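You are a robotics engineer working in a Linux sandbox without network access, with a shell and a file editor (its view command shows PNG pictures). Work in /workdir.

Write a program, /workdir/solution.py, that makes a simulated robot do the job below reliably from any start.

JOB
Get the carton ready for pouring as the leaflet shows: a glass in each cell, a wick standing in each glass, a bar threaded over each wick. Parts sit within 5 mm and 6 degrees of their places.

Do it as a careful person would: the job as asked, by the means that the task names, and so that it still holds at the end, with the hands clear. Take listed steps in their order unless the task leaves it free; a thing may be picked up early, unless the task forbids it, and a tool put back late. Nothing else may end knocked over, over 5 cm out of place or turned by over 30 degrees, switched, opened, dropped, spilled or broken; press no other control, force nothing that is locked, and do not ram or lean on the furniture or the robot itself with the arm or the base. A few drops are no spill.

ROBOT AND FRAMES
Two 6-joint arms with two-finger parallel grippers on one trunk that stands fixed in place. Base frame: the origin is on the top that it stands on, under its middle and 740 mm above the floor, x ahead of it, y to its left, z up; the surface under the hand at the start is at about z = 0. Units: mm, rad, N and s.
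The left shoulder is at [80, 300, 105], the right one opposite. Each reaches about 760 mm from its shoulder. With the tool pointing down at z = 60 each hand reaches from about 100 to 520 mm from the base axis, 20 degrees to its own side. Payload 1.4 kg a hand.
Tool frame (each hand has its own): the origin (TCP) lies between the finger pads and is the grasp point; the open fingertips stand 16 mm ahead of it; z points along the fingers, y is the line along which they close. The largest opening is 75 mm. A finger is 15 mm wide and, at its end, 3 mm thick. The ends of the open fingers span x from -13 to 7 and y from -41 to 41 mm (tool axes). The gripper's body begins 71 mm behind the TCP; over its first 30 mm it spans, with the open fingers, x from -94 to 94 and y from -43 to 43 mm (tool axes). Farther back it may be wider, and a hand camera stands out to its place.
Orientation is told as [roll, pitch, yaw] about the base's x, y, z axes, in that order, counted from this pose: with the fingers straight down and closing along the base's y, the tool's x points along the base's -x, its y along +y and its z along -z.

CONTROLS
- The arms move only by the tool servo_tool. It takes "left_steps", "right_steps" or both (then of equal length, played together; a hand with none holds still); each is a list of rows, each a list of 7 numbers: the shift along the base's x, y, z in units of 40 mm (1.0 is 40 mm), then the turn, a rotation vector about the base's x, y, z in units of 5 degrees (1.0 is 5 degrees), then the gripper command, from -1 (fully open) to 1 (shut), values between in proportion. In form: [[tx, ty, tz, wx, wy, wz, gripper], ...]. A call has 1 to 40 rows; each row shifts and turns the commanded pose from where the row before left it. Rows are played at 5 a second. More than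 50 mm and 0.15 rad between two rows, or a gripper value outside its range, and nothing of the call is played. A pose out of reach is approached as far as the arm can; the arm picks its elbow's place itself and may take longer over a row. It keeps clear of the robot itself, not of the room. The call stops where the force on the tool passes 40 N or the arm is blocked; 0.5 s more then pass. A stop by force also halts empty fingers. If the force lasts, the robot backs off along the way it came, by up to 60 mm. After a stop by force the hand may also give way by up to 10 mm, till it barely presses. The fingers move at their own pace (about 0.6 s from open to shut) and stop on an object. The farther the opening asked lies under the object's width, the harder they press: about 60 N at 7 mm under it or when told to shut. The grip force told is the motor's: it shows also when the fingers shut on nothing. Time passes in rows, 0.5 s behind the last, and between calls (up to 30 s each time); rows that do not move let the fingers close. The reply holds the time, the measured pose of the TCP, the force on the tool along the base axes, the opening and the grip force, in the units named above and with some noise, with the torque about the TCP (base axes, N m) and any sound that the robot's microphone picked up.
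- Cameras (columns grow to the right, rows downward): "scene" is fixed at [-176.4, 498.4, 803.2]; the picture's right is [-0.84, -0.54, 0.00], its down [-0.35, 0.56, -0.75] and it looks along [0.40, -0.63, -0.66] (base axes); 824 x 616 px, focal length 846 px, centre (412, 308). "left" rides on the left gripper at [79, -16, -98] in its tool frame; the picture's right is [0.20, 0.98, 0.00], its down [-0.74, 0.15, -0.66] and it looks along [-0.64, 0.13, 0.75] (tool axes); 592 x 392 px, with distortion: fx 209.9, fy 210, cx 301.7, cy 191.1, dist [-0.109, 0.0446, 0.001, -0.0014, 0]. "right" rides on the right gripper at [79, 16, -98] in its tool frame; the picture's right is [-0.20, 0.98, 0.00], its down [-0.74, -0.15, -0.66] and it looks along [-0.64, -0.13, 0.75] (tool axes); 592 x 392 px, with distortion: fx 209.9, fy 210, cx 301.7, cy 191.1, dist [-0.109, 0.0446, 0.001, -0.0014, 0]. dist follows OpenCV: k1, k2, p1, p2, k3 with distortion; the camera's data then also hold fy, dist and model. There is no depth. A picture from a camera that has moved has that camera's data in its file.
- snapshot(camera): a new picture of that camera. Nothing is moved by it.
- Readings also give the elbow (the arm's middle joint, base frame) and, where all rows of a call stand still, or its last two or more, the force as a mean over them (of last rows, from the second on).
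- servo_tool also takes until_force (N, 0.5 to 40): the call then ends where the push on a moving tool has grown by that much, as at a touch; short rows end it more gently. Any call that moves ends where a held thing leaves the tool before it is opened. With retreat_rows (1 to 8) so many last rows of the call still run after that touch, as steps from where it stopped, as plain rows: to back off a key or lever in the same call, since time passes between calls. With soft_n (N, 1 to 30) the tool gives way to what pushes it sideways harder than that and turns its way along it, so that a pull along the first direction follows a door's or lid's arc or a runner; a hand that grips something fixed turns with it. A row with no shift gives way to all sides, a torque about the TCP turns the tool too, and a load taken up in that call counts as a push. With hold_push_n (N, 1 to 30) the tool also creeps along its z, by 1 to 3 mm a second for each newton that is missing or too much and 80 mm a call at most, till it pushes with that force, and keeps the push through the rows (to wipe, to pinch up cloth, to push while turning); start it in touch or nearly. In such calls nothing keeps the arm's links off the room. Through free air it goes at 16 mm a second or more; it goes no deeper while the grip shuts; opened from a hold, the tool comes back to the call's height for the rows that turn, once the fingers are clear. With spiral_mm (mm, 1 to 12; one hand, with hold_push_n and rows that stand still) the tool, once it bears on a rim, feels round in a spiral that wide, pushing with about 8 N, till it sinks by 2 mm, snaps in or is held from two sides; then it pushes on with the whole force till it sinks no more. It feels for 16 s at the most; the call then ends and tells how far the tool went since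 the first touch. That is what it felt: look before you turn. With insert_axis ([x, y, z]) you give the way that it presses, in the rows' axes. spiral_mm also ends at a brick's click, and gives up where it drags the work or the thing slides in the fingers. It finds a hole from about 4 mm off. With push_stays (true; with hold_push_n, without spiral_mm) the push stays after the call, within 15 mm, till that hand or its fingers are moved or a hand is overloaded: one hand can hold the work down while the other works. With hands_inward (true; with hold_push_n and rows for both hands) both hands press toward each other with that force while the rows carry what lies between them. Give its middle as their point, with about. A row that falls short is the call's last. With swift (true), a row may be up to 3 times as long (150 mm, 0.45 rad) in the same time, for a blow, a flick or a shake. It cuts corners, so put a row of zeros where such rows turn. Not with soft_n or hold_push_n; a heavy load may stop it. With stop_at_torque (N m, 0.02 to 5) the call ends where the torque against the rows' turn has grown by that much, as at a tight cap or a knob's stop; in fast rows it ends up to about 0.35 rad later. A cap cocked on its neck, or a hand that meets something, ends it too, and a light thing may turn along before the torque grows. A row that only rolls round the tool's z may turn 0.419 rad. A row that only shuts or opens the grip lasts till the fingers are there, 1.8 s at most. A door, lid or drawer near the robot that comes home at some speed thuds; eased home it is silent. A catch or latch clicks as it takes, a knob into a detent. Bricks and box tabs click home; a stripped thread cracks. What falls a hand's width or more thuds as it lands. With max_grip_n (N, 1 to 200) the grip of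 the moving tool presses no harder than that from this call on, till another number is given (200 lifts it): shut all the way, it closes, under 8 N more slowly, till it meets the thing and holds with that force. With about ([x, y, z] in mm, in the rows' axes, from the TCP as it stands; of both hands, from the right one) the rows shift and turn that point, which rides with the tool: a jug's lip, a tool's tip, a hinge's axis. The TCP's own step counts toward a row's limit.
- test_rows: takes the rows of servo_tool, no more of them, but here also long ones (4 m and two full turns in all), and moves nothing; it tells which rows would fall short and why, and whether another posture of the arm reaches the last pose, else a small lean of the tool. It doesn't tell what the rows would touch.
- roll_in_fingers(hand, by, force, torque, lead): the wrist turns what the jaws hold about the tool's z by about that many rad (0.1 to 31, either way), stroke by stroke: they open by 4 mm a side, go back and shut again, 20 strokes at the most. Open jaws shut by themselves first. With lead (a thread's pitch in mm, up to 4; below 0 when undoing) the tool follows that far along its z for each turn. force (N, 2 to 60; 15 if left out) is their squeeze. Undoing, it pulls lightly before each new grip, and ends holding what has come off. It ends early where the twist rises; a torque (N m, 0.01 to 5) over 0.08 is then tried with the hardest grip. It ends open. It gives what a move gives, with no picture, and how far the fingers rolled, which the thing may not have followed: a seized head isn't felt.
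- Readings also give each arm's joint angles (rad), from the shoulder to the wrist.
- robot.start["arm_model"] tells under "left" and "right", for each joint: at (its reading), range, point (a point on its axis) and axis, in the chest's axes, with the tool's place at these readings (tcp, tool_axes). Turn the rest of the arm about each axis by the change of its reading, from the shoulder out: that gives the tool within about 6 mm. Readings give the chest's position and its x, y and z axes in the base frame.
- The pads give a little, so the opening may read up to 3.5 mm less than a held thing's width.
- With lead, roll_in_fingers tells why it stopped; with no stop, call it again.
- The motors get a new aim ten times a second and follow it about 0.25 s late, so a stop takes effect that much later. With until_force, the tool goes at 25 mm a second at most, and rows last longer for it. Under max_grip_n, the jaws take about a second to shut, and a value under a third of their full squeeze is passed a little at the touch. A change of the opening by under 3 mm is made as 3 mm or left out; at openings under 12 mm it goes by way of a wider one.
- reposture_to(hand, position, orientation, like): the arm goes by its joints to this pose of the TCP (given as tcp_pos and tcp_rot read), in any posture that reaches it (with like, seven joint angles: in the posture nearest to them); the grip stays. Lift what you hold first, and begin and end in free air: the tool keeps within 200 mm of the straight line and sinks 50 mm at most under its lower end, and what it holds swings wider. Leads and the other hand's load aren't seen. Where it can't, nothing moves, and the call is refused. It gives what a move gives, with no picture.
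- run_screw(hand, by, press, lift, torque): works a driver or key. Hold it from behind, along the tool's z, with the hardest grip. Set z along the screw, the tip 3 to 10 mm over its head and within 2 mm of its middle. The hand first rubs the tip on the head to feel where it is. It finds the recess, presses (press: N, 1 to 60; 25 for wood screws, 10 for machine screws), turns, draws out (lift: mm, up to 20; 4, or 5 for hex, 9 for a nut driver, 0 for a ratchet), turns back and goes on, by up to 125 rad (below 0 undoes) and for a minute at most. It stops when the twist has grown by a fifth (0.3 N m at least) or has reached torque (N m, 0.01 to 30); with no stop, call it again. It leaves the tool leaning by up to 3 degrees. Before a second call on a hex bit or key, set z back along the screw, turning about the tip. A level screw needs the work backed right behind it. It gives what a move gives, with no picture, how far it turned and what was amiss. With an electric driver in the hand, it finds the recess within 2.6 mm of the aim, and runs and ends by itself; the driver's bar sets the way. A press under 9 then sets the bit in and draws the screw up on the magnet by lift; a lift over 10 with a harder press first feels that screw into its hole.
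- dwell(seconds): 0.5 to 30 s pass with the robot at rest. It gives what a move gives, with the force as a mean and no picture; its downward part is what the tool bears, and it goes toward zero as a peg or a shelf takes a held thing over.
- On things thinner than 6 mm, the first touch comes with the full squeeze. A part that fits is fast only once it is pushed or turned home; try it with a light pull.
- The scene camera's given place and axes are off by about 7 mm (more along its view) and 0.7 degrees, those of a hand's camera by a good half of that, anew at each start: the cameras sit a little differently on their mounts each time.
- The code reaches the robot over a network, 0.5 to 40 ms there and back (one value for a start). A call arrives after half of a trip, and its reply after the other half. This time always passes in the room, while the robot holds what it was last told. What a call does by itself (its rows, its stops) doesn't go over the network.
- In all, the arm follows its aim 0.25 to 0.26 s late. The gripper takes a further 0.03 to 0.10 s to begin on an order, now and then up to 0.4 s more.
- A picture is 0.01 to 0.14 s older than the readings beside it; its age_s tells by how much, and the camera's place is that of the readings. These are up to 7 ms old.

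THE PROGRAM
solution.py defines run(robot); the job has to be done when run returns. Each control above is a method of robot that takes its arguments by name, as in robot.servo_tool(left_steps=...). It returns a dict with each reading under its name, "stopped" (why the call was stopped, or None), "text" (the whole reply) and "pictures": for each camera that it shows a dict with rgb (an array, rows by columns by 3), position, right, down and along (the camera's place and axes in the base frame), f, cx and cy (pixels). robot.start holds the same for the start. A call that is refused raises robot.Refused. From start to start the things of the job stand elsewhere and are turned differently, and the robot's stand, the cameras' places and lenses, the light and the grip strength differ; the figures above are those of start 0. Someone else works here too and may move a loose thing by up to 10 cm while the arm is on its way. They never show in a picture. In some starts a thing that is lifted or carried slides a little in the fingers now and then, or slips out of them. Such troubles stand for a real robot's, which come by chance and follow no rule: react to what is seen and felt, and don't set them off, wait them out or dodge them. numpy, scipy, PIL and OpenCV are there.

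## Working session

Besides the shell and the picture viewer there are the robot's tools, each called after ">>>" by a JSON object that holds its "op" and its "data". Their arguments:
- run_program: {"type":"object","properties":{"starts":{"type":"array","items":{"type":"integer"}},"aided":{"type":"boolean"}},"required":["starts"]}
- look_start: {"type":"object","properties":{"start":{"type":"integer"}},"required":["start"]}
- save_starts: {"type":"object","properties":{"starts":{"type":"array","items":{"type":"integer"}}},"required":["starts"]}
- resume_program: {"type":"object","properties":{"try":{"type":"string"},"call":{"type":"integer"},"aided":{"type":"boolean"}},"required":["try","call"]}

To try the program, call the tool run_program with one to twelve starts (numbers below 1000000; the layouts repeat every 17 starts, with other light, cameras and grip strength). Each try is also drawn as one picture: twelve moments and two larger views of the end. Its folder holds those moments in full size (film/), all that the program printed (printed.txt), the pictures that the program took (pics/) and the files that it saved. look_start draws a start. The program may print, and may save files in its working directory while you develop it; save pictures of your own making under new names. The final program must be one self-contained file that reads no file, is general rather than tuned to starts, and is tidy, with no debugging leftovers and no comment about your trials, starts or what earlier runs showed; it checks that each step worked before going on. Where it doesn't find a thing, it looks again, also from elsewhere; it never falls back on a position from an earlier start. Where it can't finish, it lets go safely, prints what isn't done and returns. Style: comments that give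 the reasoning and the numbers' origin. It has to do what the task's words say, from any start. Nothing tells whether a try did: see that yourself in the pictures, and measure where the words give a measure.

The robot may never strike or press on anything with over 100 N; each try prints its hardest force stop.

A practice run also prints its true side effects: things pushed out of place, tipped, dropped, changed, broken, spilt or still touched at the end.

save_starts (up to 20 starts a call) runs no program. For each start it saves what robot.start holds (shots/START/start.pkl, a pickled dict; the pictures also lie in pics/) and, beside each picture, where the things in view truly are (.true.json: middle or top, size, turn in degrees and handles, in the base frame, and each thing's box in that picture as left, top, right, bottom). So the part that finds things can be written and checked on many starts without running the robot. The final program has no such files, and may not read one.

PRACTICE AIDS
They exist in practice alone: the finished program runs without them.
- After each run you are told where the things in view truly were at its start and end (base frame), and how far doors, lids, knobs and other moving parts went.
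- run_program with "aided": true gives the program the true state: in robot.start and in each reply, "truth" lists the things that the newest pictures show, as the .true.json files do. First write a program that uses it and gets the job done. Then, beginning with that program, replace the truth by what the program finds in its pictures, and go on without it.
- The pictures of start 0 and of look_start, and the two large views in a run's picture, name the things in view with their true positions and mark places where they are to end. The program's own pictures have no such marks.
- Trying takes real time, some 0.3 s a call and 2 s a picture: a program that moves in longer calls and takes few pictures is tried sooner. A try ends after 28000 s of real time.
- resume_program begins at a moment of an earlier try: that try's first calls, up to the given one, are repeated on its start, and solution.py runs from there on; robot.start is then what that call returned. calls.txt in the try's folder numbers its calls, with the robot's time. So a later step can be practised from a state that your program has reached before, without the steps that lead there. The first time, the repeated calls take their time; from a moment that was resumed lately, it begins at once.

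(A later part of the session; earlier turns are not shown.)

```bash
cd /workdir && cat src/70_job.py
```

```text
# ------------------------------------------------------------------------------------------------
# The job
# ------------------------------------------------------------------------------------------------

# Angles (degrees) between the fingers and the axis of a part that lies on its side.  Beyond the
# righting ones the hand would meet the board, either in taking the part or in standing it up.
RIGHTING_SLANTS = [-50, -42, -35, 40, 50, 60]
EASY_SLANTS = [-42, 50]
ALL_SLANTS = [sign * slant for sign in (-1, 1) for slant in range(60, 131, 10)]

# Shares of the tolerance.  A resting part is measured to about 1 mm, a fifth of it, so one beyond
# PASSABLE may be out of place.  One beyond GOOD is set right too, while nothing lies on it.
GOOD, PASSABLE = 0.55, 0.8


class Job(Room):
    def __init__(self, robot):
        super().__init__(robot)
        self.busy = None        # the arm at work and its part, till that is seen where it was put
        self.lost_at = np.zeros(3)

    # Planning

    def rate(self, arm, tools, lifts, pivots, gap, solids):
        """The cost of working at each of these tool frames: infinite if the arm cannot, or not safely."""
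        costs = np.full(len(tools), np.inf)
        low, room = arm.linkage.solve(tools)
        able = np.flatnonzero(room > REACH_MARGIN)
        if len(able):
            high, room_above = arm.linkage.solve(arm.raised(tools, lifts, pivots)[able], low[able])
            room = np.minimum(room[able], room_above)
            ground_room = self.clearance(arm, low[able], gap, solids[:2])
            clear = np.min([self.clearance(arm, joints, gap, solids[2:])
                            for joints in (low[able], (low[able] + high) / 2, high)], 0)
            # Dear are joints near their ends, a tight fit, and a wrist that is bent sideways.
            cost = 4 * np.exp(-room / 0.12) + 12 * np.exp(-clear / 4) + np.abs(low[able, 4] - np.pi / 2)
            costs[able] = np.where((room > REACH_MARGIN) & (clear > 1.5) & (ground_room > 0.3), cost, np.inf)
        return costs

    @staticmethod
    def hover_height(part, tools):
        """How far above these frames the fingertips are 15 mm clear of the part's top."""
        return part.top + 15 + FINGER_Z[-1] - tools[..., 2, 3]

    def in_the_way(self, arm, part, in_cell, alone=False):
        """The obstacles at work on a part.  Under a bar the fingertips dip into the glass, with 5 mm to spare."""
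        spared = [other for other in self.parts if in_cell and isinstance(part, Bar) and isinstance(other, Glass)]
        return self.obstacles(arm, [part] + [other for other in spared if other.cell is not None], alone)

    def cell_goals(self, part, cell):
        """The frames for a part in a cell: amid the cell's middle and what is already there."""
        below = [other for other in self.stack(cell) if other.LAYER < part.LAYER]
        place = np.mean([part.home(cell)] + [other.place for other in below], 0)
        for wick in (other for other in below if isinstance(other, Wick)):
            # A bar's hole clears the wick by 2.8 mm; half of that is kept.
            aside = (place - wick.place) * [1, 1, 0]
            place = wick.place + unit(aside) * min(length(aside), 1.4)
        return frame_of(part.TWINS, [*place[:2], part.home(cell)[2]])

    def spare_goals(self, part, pose, height):
        """Frames on free spots of the board, with this rotation but any heading, and their prices.

        Those are cheapest from which the arm that is nearest the carton works well.
        """
        shoulder = min((arm.shoulder for arm in self.arms), key=length)
        spots = grid(np.arange(-105, 106, 35), np.arange(-330, 331, 30), [BOARD_TOP + height])
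        free = np.min([solid.distance(spots) for solid in self.blinds(part) + RAILS + [self.leaflet]], 0)
        prices = 6 * np.exp(-free / 30) + np.abs(length(spots - shoulder) - 330) / 60 + length(spots - part.place) / 100
        prices[free < 20 + length(part.HULL @ pose[:2].T).max()] = np.inf
        best, turns = np.argsort(prices)[:30], headings(24) @ pose
        return frame_of(turns, spots[best, None]).reshape(-1, 4, 4), np.repeat(prices[best], len(turns))

    def destinations(self, part):
        """Where the part may go, best first: frames, their prices, and the lift to come down from."""
        if part.fault < 2.5 and part.corrections and not self.unwanted(part) and not part.makeshift:
            goals = self.cell_goals(part, part.cell)
            yield goals[[np.argmin(length(step_between(part.frame, goals)[:, 3:]))]], np.zeros(1), 0
        free = [cell for cell in CELLS
                if [type(other) for other in self.stack(cell) if other is not part] == KINDS[:part.LAYER]]
        if free and self.next_kind(part) is type(part) and part.upright and not part.makeshift:
            goals = np.concatenate([self.cell_goals(part, cell) for cell in free])
            yield goals, np.zeros(len(goals)), part.LIFT
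        yield *self.spare_goals(part, np.eye(3), -part.FOOT[2]), 25
        if not part.upright and len(part.RESTS) > 1:
            # No grip that stands it up can be had here, so it is laid, same side up, where one can.
            (pose, *_), height = part.RESTS[1]
            goals, prices = self.spare_goals(part, pose @ turn((np.pi - part.spins()[0]) * Z), height)
            grips, costs = part.usual_grips(EASY_SLANTS)
            tools = (goals[:, None] @ grips[costs < 4]).reshape(-1, 4, 4)
            costs = [self.rate(arm, tools, 45, tools[:, :3, 3], part.OPENING, self.obstacles(arm, [part], True))
                     for arm in self.arms]
            yield goals, prices + np.min(costs, 0).reshape(len(goals), -1).min(1), 25
        # The last resort is to set it down as it hangs, or just over the board, and see how it settles.
        for drop in (0, 8):
            yield *self.spare_goals(part, part.frame[:3, :3], drop - (part.HULL @ part.frame[2, :3]).min()), 25

    def plan(self, part, goals, prices, lift):
        """The cheapest way to bring the part to one of the goals: cost, arm and grip."""
        goals, prices, best = goals[np.isfinite(prices)], prices[np.isfinite(prices)], (np.inf, None, None)
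        if not len(goals):
            return best
        placed = type(part)(goals[0])
        grips, grip_costs = part.grips(RIGHTING_SLANTS if placed.upright else ALL_SLANTS)
        tools = part.frame @ grips
        for arm in self.arms:
            solids = self.in_the_way(arm, part, part.cell is not None, alone=True)
            solids += part.solids * part.makeshift
            hovers = self.hover_height(part, tools)
            costs = grip_costs + self.rate(arm, tools, hovers, tools[:, :3, 3], part.opening, solids)
            order = np.argsort(costs)[:min(np.isfinite(costs).sum(), 120)]
            solids = self.in_the_way(arm, part, placed.cell is not None, alone=True)
            # Some thousand pairs of grip and goal are rated at a time, till the rest cannot do better.
            for some in np.array_split(order, len(order) * len(goals) // 3000 + 1):
                if len(some) and costs[some[0]] + prices.min() + 2 < best[0]:
                    ends = (goals[:, None] @ grips[some]).reshape(-1, 4, 4)
                    pivots = np.repeat(carried(goals, part.FOOT[None])[:, 0], len(some), 0)
                    totals = (self.rate(arm, ends, lift, pivots, part.RELEASE, solids).reshape(len(goals), -1)
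                              + costs[some] + prices[:, None]).min(0)
                    best = min(best, (totals.min(), arm, grips[some[np.argmin(totals)]]), key=lambda plan: plan[0])
        return best

    # Handling

    def see_held(self, arm):
        """Looks, and measures the held part in the fingers.

        The views are all alike, so each is weighed against the same earlier knowledge: how the
        part lay when it was gripped, or when it was last seen to have slid.
        """
        # The hand's camera looks along the plane in which things slide, so alone it cannot tell how far.
        views, part = [self.look(arm), self.overview(arm)], arm.held
        tool, blinds = views[0].tool, self.blinds(part)
        if not arm.holds(part):
            raise Trouble(f"the {part} has left the fingers")
        both = np.kron(np.eye(2), tool[:3, :3])
        part.frame, part.spread = tool @ arm.anchor[0], both @ arm.anchor[1] @ both.T
        slide = spread_of((4, 0.7, 4), part.SWING, tool[:3, :3], part.place - tool[:3, 3])
        seen = part.track(views, slide, blinds, 0.15) or part.track(views, 5 * slide, blinds, 0.15)
        arm.hold = inverse(tool) @ part.frame
        if seen and part.moved:
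            arm.anchor = arm.hold, both.T @ part.spread @ both
        part.spread = spread_of(0.6, 0.01) + part.spread
        if not seen and not part.makeshift:
            part.makeshift = True
            raise Trouble(f"the {part} is not seen in the fingers")

    def see_resting(self, arm, part, slack, under=()):
        """Looks, and measures a part that stands free, and those under it."""
        views = [self.look(arm)]
        for each in (part, *under):
            if not each.track(views, slack, self.blinds(each)):
                raise Trouble(f"the {each} is not where it should be")

    def approach(self, arm, part, tool, limits, point=np.zeros(3)):
        """Settles the tool on a frame that the last look has changed, unless the hand would meet something there."""
        joints = np.array([arm.joints, arm.linkage.solve(tool, arm.joints)[0]])
        here, there = self.clearance(arm, joints, arm.gap, self.in_the_way(arm, part, True))
        # The arm's balls are padded, and the fingertips land about 1 mm off in any case.
        if there < min(here, 0) - 1.5:
            raise Trouble(f"there is no room for the hand at the {part}")
        arm.settle(tool, limits, point)

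    def pick(self, arm, part, grip, lift):
        self.busy, planned = (arm, part), part.frame
        self.make_room_for(arm)
        arm.open_to(part.opening)
        tool = planned @ grip
        hover = self.hover_height(part, tool)
        self.travel(arm, arm.linkage.solve(arm.raised(tool, hover, tool[:3, 3]))[0])
        # The fingertips stop 4 mm over the part till they are true, and then go down beside it.
        for above, limits in ((hover - 11, (1.5, 2.5, 0.05)), (0, (1.5, 1, 0.04))):
            self.see_resting(arm, part, part.resting(3, 0.1))
            tool = part.twin_near(planned) @ grip
            self.approach(arm, part, arm.raised(tool, above, tool[:3, 3]), limits)
        self.see_resting(arm, part, part.resting(3, 0.1))
        # Closing, the fingers bring the part to their middle.
        hold = inverse(arm.tool) @ part.frame
        hold[1, 3] = 0
        arm.open_to(0, max_grip_n=part.FORCE)
        if not arm.holds(part):
            raise Trouble(f"the fingers missed the {part}")
        arm.held, arm.hold, arm.anchor = part, hold, (hold, spread_of((0.6, 0.8, 0.5), (0.03, 0.015, 0.04)))
        # With the slanted grip on a lying part, the carton would hide it from the hand's camera.
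        part.makeshift |= not part.upright
        if part.cell is None:
            arm.glide(arm.raised(arm.tool, 25, carried(arm.tool @ hold, part.FOOT[None])[0]))
        elif lift:
            self.lift_out(arm)
        self.see_held(arm)

    def lift_out(self, arm):
        """Lifts the held part straight out of its cell, or off its wick, in short watched steps."""
        part = arm.held
        start, foot = part.frame, carried(part.frame, part.FOOT[None])[0]
        rest = part.SEAT + part.LIFT - foot[2]
        for height in np.linspace(0, rest, max(int(rest / 15) + 2, 0))[1:]:
            self.steer(arm, arm.raised(start, height, foot), (1.5, 3, 0.05), 1)

    def steer(self, arm, target, limits, tries=3):
        """Brings the held part to a frame, till a picture shows its foot within the limits; tells if one did."""
        for attempt in range(tries + 1):
            self.see_held(arm)
            tool, foot = target @ inverse(arm.hold), carried(arm.hold, arm.held.FOOT[None])[0]
            close = arm.miss(tool, limits, foot)[1] < 1.3
            if close or attempt == tries:
                return close
            self.approach(arm, arm.held, tool, limits, foot)

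    def put(self, arm):
        part = arm.held
        for goals, prices, lift in self.destinations(part):
            tools, feet = goals @ inverse(arm.hold), carried(goals, part.FOOT[None])[:, 0]
            in_cell = type(part)(goals[0]).cell is not None
            solids = self.in_the_way(arm, part, in_cell)
            costs = self.rate(arm, tools, lift, feet, part.RELEASE, solids) + prices
            if np.isfinite(costs.min()):
                break
        else:
            raise Trouble(f"the {part} cannot be put down as it is held")
        best = np.argmin(costs)
        goal, foot = goals[best], feet[best]
        if lift:
            if over_carton(part.place):
                self.lift_out(arm)
            self.travel(arm, arm.linkage.solve(arm.raised(tools[best], lift, foot))[0])
            self.see_held(arm)
            tool = (goal @ inverse(arm.hold))[None]
            if part.moved and np.isinf(self.rate(arm, tool, lift, foot[None], part.RELEASE, solids)):
                raise Trouble(f"the {part} has slid too far to go there")
            if in_cell and isinstance(part, Bar):
                self.thread(arm, goal, foot)
            else:
                self.steer(arm, arm.raised(goal, lift - 8, foot), (2, 3, 0.05), 2)
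        self.land(arm, goal, foot)
        arm.open_to(part.RELEASE)
        arm.held = None
        part.frame = stepped(goal, step_between(goal, part.frame) * [1, 1, 0, 0, 0, 1])
        part.spread, part.makeshift = part.resting(1, 0.03), False
        if tilt_of(goal) > 0.001:
            # It may roll or topple now, so it is sought afresh.
            return self.recover()
        self.withdraw(arm)
        # A bar is threaded if its wick still stands, and so sticks out of the hole.
        under = self.stack(part.cell)[1:2] if in_cell and isinstance(part, Bar) else []
        self.see_resting(arm, part, part.resting(2, 0.1) + spread_of(1, 0.05), under)
        self.busy = None

    def thread(self, arm, goal, foot):
        """Sets the hole of the held bar 5 mm over the wick's tip, and lowers it till the tip is through."""
        wick = self.stack(Bar(goal).cell)[1]
        tip = carried(wick.frame, -wick.FOOT[None])[0]
        over = shifted(arm.raised(goal, tip[2] + 5 - foot[2], foot), (tip - foot) * [1, 1, 0])
        if not self.steer(arm, over, (0.5, 2, 0.04), 6) and not self.steer(arm, over, (1, 2.5, 0.06), 3):
            raise Trouble("the bar's hole does not come to rest over the wick")
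        arm.lower(tip[2] - 10, carried(arm.hold, Bar.FOOT[None])[0])
        self.steer(arm, arm.raised(goal, tip[2] - 10 - foot[2], foot), (1.5, 4, 0.06), 1)
        arm.lower(foot[2] + 12, carried(arm.hold, Bar.FOOT[None])[0])

    def land(self, arm, goal, foot):
        """Sets the held part true 2.5 mm over its goal, where nothing drags on it, and then down."""
        part = arm.held
        # Going down, the shoulder's arc draws the foot in a little.
        way = foot - arm.shoulder
        over = shifted(arm.raised(goal, 2.5, foot), -2.5 * way[2] * way * [1, 1, 0] / (way[:2] @ way[:2]))
        for _ in range(3):
            self.steer(arm, over, (0.8, 1.2, 0.025))
            arm.lower(foot[2] - 0.3, carried(arm.hold, part.FOOT[None])[0])
            if self.steer(arm, goal, (1.2, 1.2, 0.035), 0):
                return

    def withdraw(self, arm, least=0):
        """Lifts the fingers 15 mm clear of whatever is between or beside them, and of the given height."""
        tool = arm.tool
        tops = [part.top for part in self.parts if length((part.place - tool[:3, 3])[:2]) < 45]
        height = max([least] + tops) + 15 + FINGER_Z[-1] - tool[2, 3]
        if height > 3:
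            arm.glide(arm.raised(tool, height, tool[:3, 3]))

    # The order of work

    def stack(self, cell):
        """The parts in a cell, from the bottom up."""
        return sorted((part for part in self.parts if part.cell == cell), key=lambda part: (part.LAYER, part.place[2]))

    def unwanted(self, part):
        """Whether a part in a cell has to come out: it is not the next in its stack, or lies on one that must."""
        stack = self.stack(part.cell)
        below = stack[:stack.index(part)]
        return [type(other) for other in below] != KINDS[:part.LAYER] or any(other.fault > PASSABLE for other in below)

    def settled(self, kind, cell, but=None):
        """Whether a part of this kind is well placed in the cell."""
        return any(isinstance(part, kind) and part is not but and part.fault < PASSABLE and not self.unwanted(part)
                   for part in self.stack(cell))

    def next_kind(self, held=None):
        """The first kind that is not yet in every cell."""
        return next((kind for kind in KINDS if not all(self.settled(kind, cell, held) for cell in CELLS)), None)

    def next_parts(self):
        """The parts of which one is to be moved next, nearest first."""
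        for cell in CELLS:
            for part in self.stack(cell)[-1:]:
                if self.unwanted(part) or part.fault > (GOOD if part.corrections < 2 else PASSABLE):
                    part.corrections += 1
                    return [part]
        shoulder = min((arm.shoulder for arm in self.arms), key=length)
        loose = [part for part in self.parts if type(part) is self.next_kind() and part.cell is None]
        return sorted(loose, key=lambda part: length(part.place - shoulder))

    def take_next(self, parts):
        for makeshift, part in itertools.product((False, True), parts):
            part.makeshift = makeshift
            for goals, prices, lift in self.destinations(part):
                cost, arm, grip = self.plan(part, goals, prices, lift)
                if np.isfinite(cost):
                    return self.pick(arm, part, grip, lift and part.LIFT)
        # It may have been measured wrongly, so it is sought afresh.
        self.busy = self.arms[0], parts[0]
        raise Trouble(f"no arm can take the {parts[0]}")

    def recover(self):
        """Finds out how things stand after a step has failed."""
        arm, part = self.busy
        if arm.held:
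            arm.play_rows([arm.joints + arm.lead.mean(0)] * 3)
            if arm.holds(part):
                return self.see_held(arm)
            arm.held = None
            part.frame = arm.tool @ arm.hold
        self.busy = None
        self.parts.remove(part)
        self.lost_at = part.place
        # Till the part is found again, it may stand anywhere near.
        self.unseen = [Solid(frame_of(place=part.place * [1, 1, 0]), (110, 130, 130), True)]
        arm.open_to(max(part.RELEASE, arm.gap))
        self.withdraw(arm, 115)
        self.take_stock(part.place, (90, 90))

    def work(self):
        """Takes one step after the other till the job is done, or till too many have failed."""
        self.explore()
        checked, troubles, shaken = Glass, 0, False
        # Without a hitch it takes 27 steps.
        for _ in range(120):
            try:
                if shaken and self.busy:
                    self.recover()
                elif self.busy:
                    self.put(self.busy[0])
                elif self.next_kind() is not checked:
                    # One kind is seen to be right in every cell before the next is begun.
                    self.take_stock(np.zeros(3), (15, 93))
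                    checked = self.next_kind()
                elif parts := self.next_parts():
                    self.take_next(parts)
                elif checked is None:
                    return
                else:
                    troubles += 4
                    self.take_stock(self.lost_at + self.chance.uniform(-60, 60, 3), (90, 90))
                shaken = False
            except Trouble as trouble:
                print("A step failed:", trouble)
                troubles, shaken = troubles + (1 if self.busy else 4), True
            if troubles > 30:
                raise Trouble("too many steps have failed")

    def finish(self):
        """Lets go of what is still held, takes the hands away, and tells what is left undone."""
        for arm in self.arms:
            if arm.held:
                with contextlib.suppress(Trouble):
                    self.put(arm)
            if arm.held:
                # It is lowered till it touches something, so that it does not fall.
                height = carried(arm.tool @ arm.hold, arm.held.HULL)[:, 2].min()
                with contextlib.suppress(Trouble):
                    arm.send([[0, 0, -max(height, 0) / 40 / 30, 0, 0, 0, arm.grip]] * 30, until_force=8)
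                with contextlib.suppress(Trouble):
                    arm.held = None
                    arm.open_to(arm.gap + 14)
        for arm in self.arms:
            with contextlib.suppress(Trouble):
                self.withdraw(arm)
                self.park(arm)
        for number, cell in enumerate(CELLS, 1):
            lacking = [kind.__name__.lower() for kind in KINDS if not self.settled(kind, cell)]
            if lacking:
                print(f"Not done: cell {number} from the rack has no well placed {', '.join(lacking)}.")
        if self.next_kind() is None:
            print("The carton is ready.")


def run(robot):
    job = None
    try:
        job = Job(robot)
        job.work()
    except Exception as trouble:
        # Whatever has gone wrong, the hands still have to let go and get clear.
        print("Giving up:", trouble)
    if job:
        job.finish()
    else:
        print("Not done: nothing has been moved.")
```

```bash
cd /workdir && cat src/50_parts.py
```

```text
# ------------------------------------------------------------------------------------------------
# The loose parts.  A part's frame is at its middle, with z along a glass or wick and x along a bar.
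# ------------------------------------------------------------------------------------------------

def evidence(views, channel, points, blank=0.1):
    """The mean of a channel at these points over the views that show them; near views count more.

    So many blank views are counted in; that holds down points which few views show.
    """
    total = weight = 0
    for view in views:
        pixels = view.project(points)
        counts = view.shows(pixels) * np.minimum(view.detail(points) / 0.7, 1) ** 3
        total, weight = total + counts * view.sample(channel, pixels), weight + counts
    return total / (weight + blank)


def ground(points):
    """The height of the board or the table under these points."""
    return BOARD_TOP * (np.abs(points[..., :2]) < BOARD.size[:2]).all(-1)


def over_carton(points):
    return (np.abs(points[..., :2]) < CARTON.size[:2]).all(-1)


def headings(count, span=2 * np.pi):
    return turn(np.outer(np.arange(count) * span / count, Z))


def grips_on(spins, heights, tilts, pinches):
    """Frames of the tool in a part's frame, and a cost of each.

    The fingers close across the part's z axis at these heights, with the given point of the tool
    on that axis.  They point down that axis but for the tilt (degrees, away from the camera).
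    The first of the pinches is the best one.
    """
    options = grid(spins, heights, np.radians(tilts), range(len(pinches)))
    tools = (spun(options[:, 0], np.outer(options[:, 1], Z)) @ frame_of(turn(np.outer(-options[:, 2], Y)) @ TOOL_DOWN)
             @ frame_of(place=-np.array(pinches, float)[options[:, 3].astype(int)]))
    return tools, 2 * np.abs(options[:, 2] - 0.1) + 4 * options[:, 3]


ALL_AROUND = range(-165, 166, 15)
# The middle and the two corners of the fingers' ends, for what lies flat on the board.
TIP_PINCHES = [(1, 0, 14), (5, 0, 14.2), (-3, 0, 14.2)]


class Part:
    """What the kinds of parts have in common.  Each kind gives its shape and looks:

    SHAPE    its solids, as (z of the middle, sizes, cone)
    HULL     points on its outside
    FOOT     the point on which it stands
    TWINS    the turns after which it looks the same
    MARKS    (channel, points, weight): how it looks, for a search; the first points are its core
    RESTS    (turns, height of the middle): how it can lie on a level surface, the right way first
    STEP     the spacing of the search's grid
    APART    how near the middles of two of them can be
    SHARE    how much of its outline has to be found; a wrong place yields up to two thirds of that
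    ROLL     how unsure its turn about its own axis is (the rim of a glass has eight petals)

    its place in a cell:

    LAYER    how many parts go in before it
    SEAT     the height of its foot there
    REACH    how far off along x it still counts as taking up the cell
    LIFT     how far above its seat it is clear of the cell and of what stands in it

    and how it is handled:

    OPENING  the fingers' gap for taking it; RELEASE that for which there is room in a cell, and
             NARROW the least that will do where it lies close to something
    GAPS     the least and most that the gap reads while it is held
    FORCE    the grip in N
    SWING    how far it may turn in the fingers, about the tool's axes
    """

    def __init__(self, frame):
        self.frame = frame
        self.spread = self.resting(3, 0.1)          # how well that frame is known
        self.merit = 0                              # how well it fitted the views when it was found
        self.corrections = 0                        # how often it was set right in its cell
        self.moved = False                          # whether the last look found that it had moved
        self.makeshift = False                      # whether its grip only serves to set it down again

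    def __str__(self):
        return type(self).__name__.lower()

    @property
    def place(self):
        return self.frame[:3, 3]

    @property
    def upright(self):
        return tilt_of(self.frame) < 0.6

    @property
    def core(self):
        return carried(self.frame, self.MARKS[0][1])

    @property
    def top(self):
        return carried(self.frame, self.HULL)[:, 2].max()

    @property
    def opening(self):
        return self.NARROW if self.makeshift else self.OPENING if self.cell is None else self.RELEASE

    def spins(self):
        """The turns about a round part's axis at which the fingers can close level."""
        if self.upright:
            return np.arange(24) * np.pi / 12
        return np.arctan2(self.frame[2, 1], self.frame[2, 0]) + np.array([0, np.pi])

    def grips(self, slants):
        """Frames of the tool in the part's frame, and their costs.  For a makeshift, any from above will do."""
        if not self.makeshift:
            return self.usual_grips(slants)
        grips = self.odd_grips()
        downward = -(self.frame @ grips)[:, 2]
        grips = grips[(np.abs(downward[:, 1]) < 0.55) & (downward[:, 2] > 0.45)]
        downward = -(self.frame @ grips)[:, 2]
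        return grips, 10 * np.abs(downward[:, 1]) + 4 * (1 - downward[:, 2]) + length(grips[:, :3, 3]) / 8

    def twin_near(self, frame):
        """The part's frame, turned as near to that one as it can be without a difference to the fingers."""
        twins = self.frame @ frame_of(self.TWINS if self.upright or len(self.RESTS) == 1 else headings(360))
        return twins[np.argmin(length(step_between(frame, twins)[:, 3:]))]

    @property
    def solids(self):
        return [Solid(self.frame @ frame_of(place=z * Z), *shape) for z, *shape in self.SHAPE]

    @classmethod
    def score(cls, views, frames, blank=0.1):
        """How much the views look as if such a part had each of these frames; 1 at best."""
        return np.concatenate([
            sum(weight * evidence(views, channel, carried(chunk, points), blank).mean(-1)
                for channel, points, weight in cls.MARKS)
            for chunk in np.array_split(frames, len(frames) // 2000 + 1)])

    @classmethod
    def levels(cls, spots):
        """The height at which a part rests over each of these spots."""
        return np.where(over_carton(spots), cls.SEAT, ground(spots))

    @classmethod
    def home(cls, cell):
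        return np.array([0, cell, cls.SEAT + cls.RESTS[0][1]])

    @property
    def cell(self):
        """The cell (its y) that the part takes up, well placed or not; None if it is elsewhere."""
        cell = min(CELLS, key=lambda y: abs(y - self.place[1]))
        inside = (np.abs(self.place - self.home(cell)) < (self.REACH, 28, 22)).all()
        return cell if inside else None

    @property
    def askew(self):
        return length(turn_vector(self.frame[:3, :3] @ self.TWINS)).min()

    @property
    def fault(self):
        """How far the part is from its place, in multiples of the 5 mm and 6 degrees allowed."""
        if self.cell is None:
            return np.inf
        return max(length(self.place - self.home(self.cell)) / 5, self.askew / np.radians(6))

    @classmethod
    def likely(cls, views, middles, known, blank=0.1):
        """Those of these places that look like such a part and are not taken, the most alike first."""
        core = evidence(views, cls.MARKS[0][0], middles, blank)
        middles = middles[np.argsort(-core)[:(core > 0.4 / (1 + blank / 3)).sum()]]
        for part in known:
            if isinstance(part, cls):
                middles = middles[length(middles[:, None] - part.core).min(1) > cls.APART / 2]
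                middles = middles[length(middles - part.place) > cls.APART]
        return middles

    @classmethod
    def level_frames(cls, views, spots, known):
        """Likely frames of a part that rests on the level surface at one of these spots, and their scores."""
        frames = []
        for turns, height in cls.RESTS:
            middles = cls.likely(views, spots + np.outer(cls.levels(spots) + height, Z), known)
            frames.append(frame_of(turns, middles[:2000, None]).reshape(-1, 4, 4))
        frames = np.concatenate(frames)
        return frames, cls.score(views, frames)

    @classmethod
    def propped_frames(cls, views, spots, known):
        """Likely frames of a part that lies any way over these spots, bred from random ones, and their scores.

        A single view fits a part anywhere along its line of sight, so two blank ones are counted in.
        """
        middles = cls.likely(views, (spots + np.arange(4, 110, cls.STEP)[:, None, None] * Z).reshape(-1, 3), known, 2)
        chance, count = np.random.default_rng(0), min(60000, 20 * len(middles))
        frames = frame_of(turn(chance.normal(size=(count, 3)) * 2),
                          middles[(chance.random(count) ** 3 * len(middles)).astype(int)])
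        for size in (8, 6, 4, 3, 2):
            frames = frames[np.argsort(-cls.score(views, frames, 2))]
            # Only the best of each 10 mm cube breeds, so that one false spot does not take over.
            firsts = np.unique(np.round(frames[:, :3, 3] / 10), axis=0, return_index=True)[1]
            parents = np.repeat(frames[np.sort(firsts)[:300]], 50, 0)
            steps = chance.normal(size=(len(parents), 6)) * chance.random((len(parents), 1))
            frames = stepped(parents, steps * np.repeat([size, size / 40], 3))
        return frames, 1.6 * cls.score(views, frames, 2)

    @classmethod
    def search(cls, views, spots, solids, known, count, dropped):
        """Up to `count` parts of this kind besides the known ones; a dropped one may be propped up."""
        found, solids = [], solids + [solid for part in known for solid in part.solids]
        for propped in [False] + [True] * dropped:
            frames, scores = (cls.propped_frames if propped else cls.level_frames)(views, spots, known)
            tries = 0
            while tries < 8 + 4 * count and scores.max(initial=0) > 0.25:
                part = cls(frames[np.argmax(scores)])
                alike = frames[:, :3, 2] @ part.frame[:3, 2] > 0.8
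                scores[alike & (length(frames[:, :3, 3] - part.place) < 3 * cls.STEP)] = 0
                if any(map(part.overlaps, known)):
                    continue
                tries, free = tries + 1, propped * spread_of(3, 0.08)
                part.polish(views, part.resting(cls.STEP, 0.15) + free)
                if (not part.fit(views, part.resting(3, 0.1) + free, solids)
                        or len(part.best_views(views, solids)) <= propped
                        or any(map(part.overlaps, known)) or (propped and not part.borne(solids))):
                    continue
                # A free pose can bend to anything, so it has to be clearly the better one.
                part.merit -= 0.1 * propped
                rivals = [other for other in found if part.overlaps(other)]
                if all(part.merit > other.merit for other in rivals):
                    found = [other for other in found if other not in rivals] + [part]
                scores[alike & (length(frames[:, :3, 3] - part.place) < cls.APART)] = 0
        found = [part for part in found if part.merit > 0.35 * cls.SHARE]
        return sorted(found, key=lambda part: -part.merit)[:count]

    def borne(self, solids):
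        """Whether a free pose is credible: it touches something, but is not inside it."""
        points = np.concatenate([carried(self.frame, self.HULL), self.core])
        hard = min(solid.distance(points).min() for solid in [TABLE, BOARD] + solids if solid is not CARTON)
        touch = min(solid.distance(points).min() for solid in [CARTON] + RAILS + STOPS)
        return hard > -3 and min(hard, touch) < 4

    def overlaps(self, other):
        near = length(self.core[:, None] - other.core).min(1) < self.APART / 2 + 2
        return type(other) is type(self) and near.mean() > 0.3

    def resting(self, shift, spin):
        """The covariance of this part's step if it only slides and turns on what bears it."""
        roll = spread_of(0, (0, 0, self.ROLL), self.frame[:3, :3])
        return spread_of((shift, shift, 0.15), (0.003, 0.003, spin)) + roll

    def polish(self, views, spread):
        near = sorted(views, key=lambda view: -view.detail(self.place) * view.shows(view.project(self.place)))
        self.frame = stepped(self.frame, climb(lambda steps: 150 * self.score(near[:5], stepped(self.frame, steps)),
                                               spread, count=200))

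    def outline(self, views, solids, frame, reach):
        return [view.measure(edges.placed(frame), reach, solids) for view in views
                for edges in self.edges(carried(inverse(frame), view.eye[None])[0])]

    def best_views(self, views, solids):
        showing = [view for view in views if self.shown(view, solids) > 0.3]
        return sorted(showing, key=lambda view: -view.detail(self.place))[:6]

    def fit(self, views, spread, solids):
        """Fits the part's outline to those of these views that show it well; tells if it is there."""
        best = self.best_views(views, solids)
        if not best:
            return False
        fit = self.refit(best, solids, spread, (4, 3, 2, 2))
        self.frame, self.spread = fit.frame, fit.spread + self.resting(0.3, 0.01)
        self.merit = fit.merit * self.score(views, self.frame[None])[0]
        return fit.share > self.SHARE and fit.count >= 12

    def refit(self, views, solids, spread, reaches=(2, 2, 2), step=np.zeros(6)):
        return Fit(lambda frame, reach: self.outline(views, solids, frame, reach), self.frame, spread, reaches,
                   stepped(self.frame, step))

    def track(self, views, slack, solids, blur=0.3):
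        """Updates the part from these views, and tells if it is there.

        Either it has stayed as it was, or it has moved by a step with the covariance `slack`.  An
        outline easily snaps to the wrong edges, so a move is sought from many starts, and is
        believed only if it explains clearly more.
        """
        fit, prior, self.moved = self.refit(views, solids, self.spread), self.spread, False
        if fit.merit < 0.75:
            steps = np.random.default_rng(0).multivariate_normal(np.zeros(6), slack, 20, method="eigh")
            best = max((self.refit(views, solids, prior + slack, (6, 4, 2, 2), step)
                        for step in [np.zeros(6), *steps, *-steps]), key=lambda fit: fit.merit)
            # By chance, as on a glint, up to 7 more points are found; a true slide gains over 20.
            if best.merit - fit.merit > max(0.1, 8 / min(fit.size, best.size)):
                fit, prior, self.moved = best, prior + slack, True
        if fit.share < 0.8 * self.SHARE or fit.count < 10:
            return False
        # Even a perfect fit is off by `blur` mm.  Along a single line of sight only the part's size
        # tells, which is good to 0.7 % of the distance.
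        sight = np.concatenate([0.007 * (self.place - views[0].eye), [0, 0, 0]]) / len(views)
        gain = prior @ np.linalg.inv(prior + fit.scatter + spread_of(blur, 0.006) + np.outer(sight, sight))
        self.frame = stepped(self.frame, gain @ step_between(self.frame, fit.unbiased))
        self.spread = prior - gain @ prior
        return True

    def shown(self, view, solids):
        """What share of the part this view has in plain sight, near enough to tell."""
        points = self.core
        seen = view.shows(view.project(points)) & (view.detail(points) > 0.44)
        for solid in solids:
            seen &= ~solid.hides(view.eye, points)
        return seen.mean()


def rim_points(angle):
    """The middle of the rim: eight petals, triangulated from some hundred pictures to 0.1 mm."""
    petal = np.abs(np.cos(4 * angle))
    radius = 22.66 + 2.91 * petal
    return np.stack([radius * np.cos(angle), radius * np.sin(angle), 27.5 + 2.8 * petal], -1)


class Glass(Part):
    SHAPE = [(0, (30, 19.7, 26), True, 3), (-27, (3, 19.7, 20.3), True)]
    HULL = np.concatenate([ring(19.7, -30, 8), ring(23, 0, 8), ring(26, 30, 12)])
    ANGLES = (np.arange(48) + 0.5) * np.pi / 24
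    RIM = Edges(rim_points(ANGLES), rim_points(ANGLES + 0.01) - rim_points(ANGLES - 0.01), Z, "blue", ridge=True)
    MARKS = [("glass", np.concatenate([ring(14, 24, 6), ring(10, 0, 3), ring(8, -20, 3)]), 0.5),
             ("rim", RIM.points[::2], 0.8)]
    # On its side a glass lies on its wall, which flares by 6 degrees.
    RESTS = [(headings(3, np.pi / 4), 30), (headings(24) @ turn(np.radians(84) * Y), 21.5)]
    STEP, APART, ROLL, SHARE = 5, 36, 0.3, 0.35
    GAPS, OPENING, RELEASE, NARROW, FORCE = (40, 56), 75, 64, 62, 25
    SWING = (0.04, 0.09, 0.06)
    LAYER, SEAT, REACH, LIFT = 0, CELL_FLOOR, 24, 48
    FOOT, TWINS = -30 * Z, headings(8)

    def edges(self, eye):
        """The rim's bright line; and as that may be faint, the outline of the teal body."""
        near, rim, rise = unit(eye * [1, 1, 0]), self.RIM, unit(eye - 29 * Z)[2]
        # Seen from its foot, through all its length, the glass bends its own outline by up to 6 mm.
        bent = 15 * max(-0.6 - rise, 0)
        # The teal ends 0.6 mm beyond that half of the rim which stands out against the ground.
        outward = np.sign(rise) * unit(np.cross(rim.along, eye - rim.points))
        brim = Edges(rim.points + 0.6 * outward, rim.along, -outward, "teal", soft=0.6 + bent)
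        edges = [brim.only(np.sign(rise) * rim.points @ near < -5)] + [rim] * int(rise > 0.1)
        if rise < 0.65:
            # It fades out just inside the bulging wall, 2 mm sooner against wood, and 3 mm over the foot.
            waist = 21.2 if ground(self.place) else 19.2
            side, z = np.cross(Z, near), np.linspace(-22, 22, 8)
            walls = [np.outer(z, Z) + np.outer(waist + 0.14 * z - 0.0012 * z * z, s * side) for s in (-1, 1)]
            parts = [Edges(wall, np.gradient(wall, axis=0), -wall, "teal", soft=2.5 + bent) for wall in walls]
            angles = np.linspace(-0.8, 0.8, 5)
            outward = np.sign(eye[2] + 27) * (np.outer(np.cos(angles), near) + np.outer(np.sin(angles), side))
            edges.append(Edges.join(parts + [Edges(16 * outward - 27 * Z, np.cross(Z, outward), Z)]))
        return edges

    def usual_grips(self, slants):
        if self.upright:
            return grips_on(self.spins(), [21], [-15, -5, 5, 15, 25], [(-3, 0, 0)])
        return grips_on(self.spins(), [12, 19], slants, [(-3, 0, 0), (-3, 0, 4)])

    def odd_grips(self):
        return grips_on(np.radians(range(0, 360, 15)), [-18, 0, 19], ALL_AROUND, [(-3, 0, 0), (-1, 0, 7)])[0]


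class Wick(Part):
    SHAPE = [(-44, (2, 10, 10), True), (0, (46, 1.5, 1.5), True)]
    HULL = np.concatenate([ring(10, -46, 8), np.outer(np.linspace(-30, 46, 8), Z)])
    ROD = np.outer(np.linspace(-36, 43, 12), Z)
    MARKS = [("wick", ROD, 0.8), ("paper", ring(6, -45, 4), 0.2),
             ("wick", np.concatenate([ring(8, z, 4) for z in (-15, 10, 35)] + [np.outer([52, 56, 60], Z)]), -0.5)]
    # On its side a wick rests on the edge of its tab and on its tip.
    RESTS = [(headings(1), 46), (headings(90) @ turn(np.radians(95.5) * Y), 5.7)]
    STEP, APART, ROLL, SHARE = 2.5, 12, 0, 0.62
    GAPS, OPENING, RELEASE, NARROW, FORCE = (0.4, 4), 36, 26, 14, 12
    SWING = (0.01, 0.09, 0.01)
    LAYER, SEAT, REACH, LIFT = 1, CELL_FLOOR + 7, 24, 70
    FOOT, TWINS = -46 * Z, headings(24)

    @property
    def askew(self):
        return tilt_of(self.frame)

    def edges(self, eye):
        side, tab = unit(np.cross(Z, eye) + 1e-9), ring(1, 0, 28)
        flanks = [Edges.line(s * side - 36 * Z, s * side + 46 * Z, -s * side, 5, channel="pale")
                  for s in (-1, 1)]
        tip = Edges(np.outer([-0.2, -0.1, 0.1, 0.2], side) + 46.4 * Z, side, -Z, "pale")
        brim = 9.75 * tab - 45.05 * Z, np.cross(Z, tab), -tab
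        if tilt_of(self.frame) < 0.4:
            return [Edges.join(flanks + [tip, Edges(*brim, "pale")])]
        # The tab is a mirror.  Unless it faces the lamps, it may be of any shade, even the board's.
        return [Edges.join(flanks + [tip]), Edges(*brim, "colour", soft=0.1)]

    def usual_grips(self, slants):
        if self.upright:
            return grips_on(self.spins(), [35], [-5, 5, 15, 25], [(-2, 0, 6)])
        return grips_on(self.spins(), [-20, -5, 10], slants, [(2, 0, 12), (0, 0, 13.5)])

    def odd_grips(self):
        spins = np.radians(range(0, 360, 10))
        return grips_on(spins, range(-32, 41, 12), ALL_AROUND, [(2, 0, 12), (5, 0, 14.2)])[0]


class Bar(Part):
    SHAPE = [(0, (45, 12, 3), False)]
    HULL = grid(np.linspace(-45, 45, 7), [-12, 12], [-3, 3])
    MARKS = [("bar", grid([-38, -24, -10, 10, 24, 38], [-8, 8], [3]), 1),
             ("bar", np.vstack([grid([-40, -15, 0, 15, 40], [-18, 18], [3]), grid([-51, 51], [-6, 6], [3])]), -0.8)]
    RESTS = [(headings(18, np.pi), 3)]
    STEP, APART, ROLL, SHARE = 4, 20, 0, 0.64
    GAPS, OPENING, RELEASE, NARROW, FORCE = (20, 27), 46, 31, 31, 18
    SWING = (0.02, 0.09, 0.02)
    LAYER, SEAT, REACH, LIFT = 2, CELL_FLOOR + 60, 45, 55
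    FOOT, TWINS = -3 * Z, headings(2)
    CORNERS = [(45, -6.5), (45, 6.5), (39.5, 12), (-39.5, 12), (-45, 6.5), (-45, -6.5), (-39.5, -12), (39.5, -12)]
    TOP = Edges.loop(np.column_stack([CORNERS, [3] * 8]), 1, 2.5, trim=1.5, channel="colour")
    HOLE = Edges(ring(3.9, 3, 16), np.cross(Z, ring(1, 0, 16)), ring(1, 0, 16), "light")

    @classmethod
    def levels(cls, spots):
        between = (np.abs(spots[:, 0]) < 114) & (np.abs(spots[:, 1] + 295) < 30)
        return np.where(between, RAIL_TOP, super().levels(spots))

    def edges(self, eye):
        # Where the side faces the camera, the top's bright face ends at a 0.6 mm bevel.
        facing = ((self.TOP.points - eye) * self.TOP.high).sum(1) / abs(eye[2])
        inset = 0.6 * np.clip(0.3 + facing / 0.4, 0, 1) * (facing > -0.02)
        top = Edges(self.TOP.points + inset[:, None] * self.TOP.high, self.TOP.along, self.TOP.high, "colour")
        lower = Edges(self.TOP.points + 0.3 * self.TOP.high - 5.6 * Z, self.TOP.along, self.TOP.high, "colour")
        # The hole's far wall is as bright as the top, so only its near half shows.
        hole = self.HOLE.only(self.HOLE.high @ unit(eye * [1, 1, 0]) > -0.1)
        return [Edges.join([top, lower.only(facing > 0.3)]), hole]

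    def usual_grips(self, slants):
        return grips_on([0, np.pi], [0], [-5, 5, 15, 25], [(-1, 0, 7.5)] + TIP_PINCHES)

    def odd_grips(self):
        spins = np.radians([-12, 0, 12, 168, 180, 192])
        grips = grips_on(spins, range(-36, 37, 12), ALL_AROUND, [(0, 0, 10)] + TIP_PINCHES)[0]
        return frame_of(turn(np.pi / 2 * Y)) @ grips


KINDS = [Glass, Wick, Bar]


def find_leaflet(views):
    """The leaflet as a solid: a 420 x 297 mm sheet that leans back by 27 degrees, behind the carton."""
    lean = frame_of(turn(np.radians(27) * Y))
    inside, outside = (np.concatenate([grid([0], [-210 - out, 210 + out], np.linspace(15, 120, 8)),
                                       grid([0], np.linspace(-200, 200, 12), [2 - out])]) for out in (-5, 5))

    def score(frames):
        return sum(sign * evidence(views, "paper", carried(frames @ lean, points)).mean(-1)
                   for sign, points in ((1, inside), (-1, outside)))

    spots = grid(np.arange(150, 280, 4), np.arange(-120, 121, 4), [0])
    frame = frame_of(place=spots[np.argmax(score(frame_of(place=spots)))])
    spread = spread_of((4, 4, 0.01), (1e-4, 1e-4, 0.04))
    frame = stepped(frame, climb(lambda steps: 200 * score(stepped(frame, steps)), spread))
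    return Solid(frame @ lean @ frame_of(place=(60, 0, 110)), (63, 212, 190))
```

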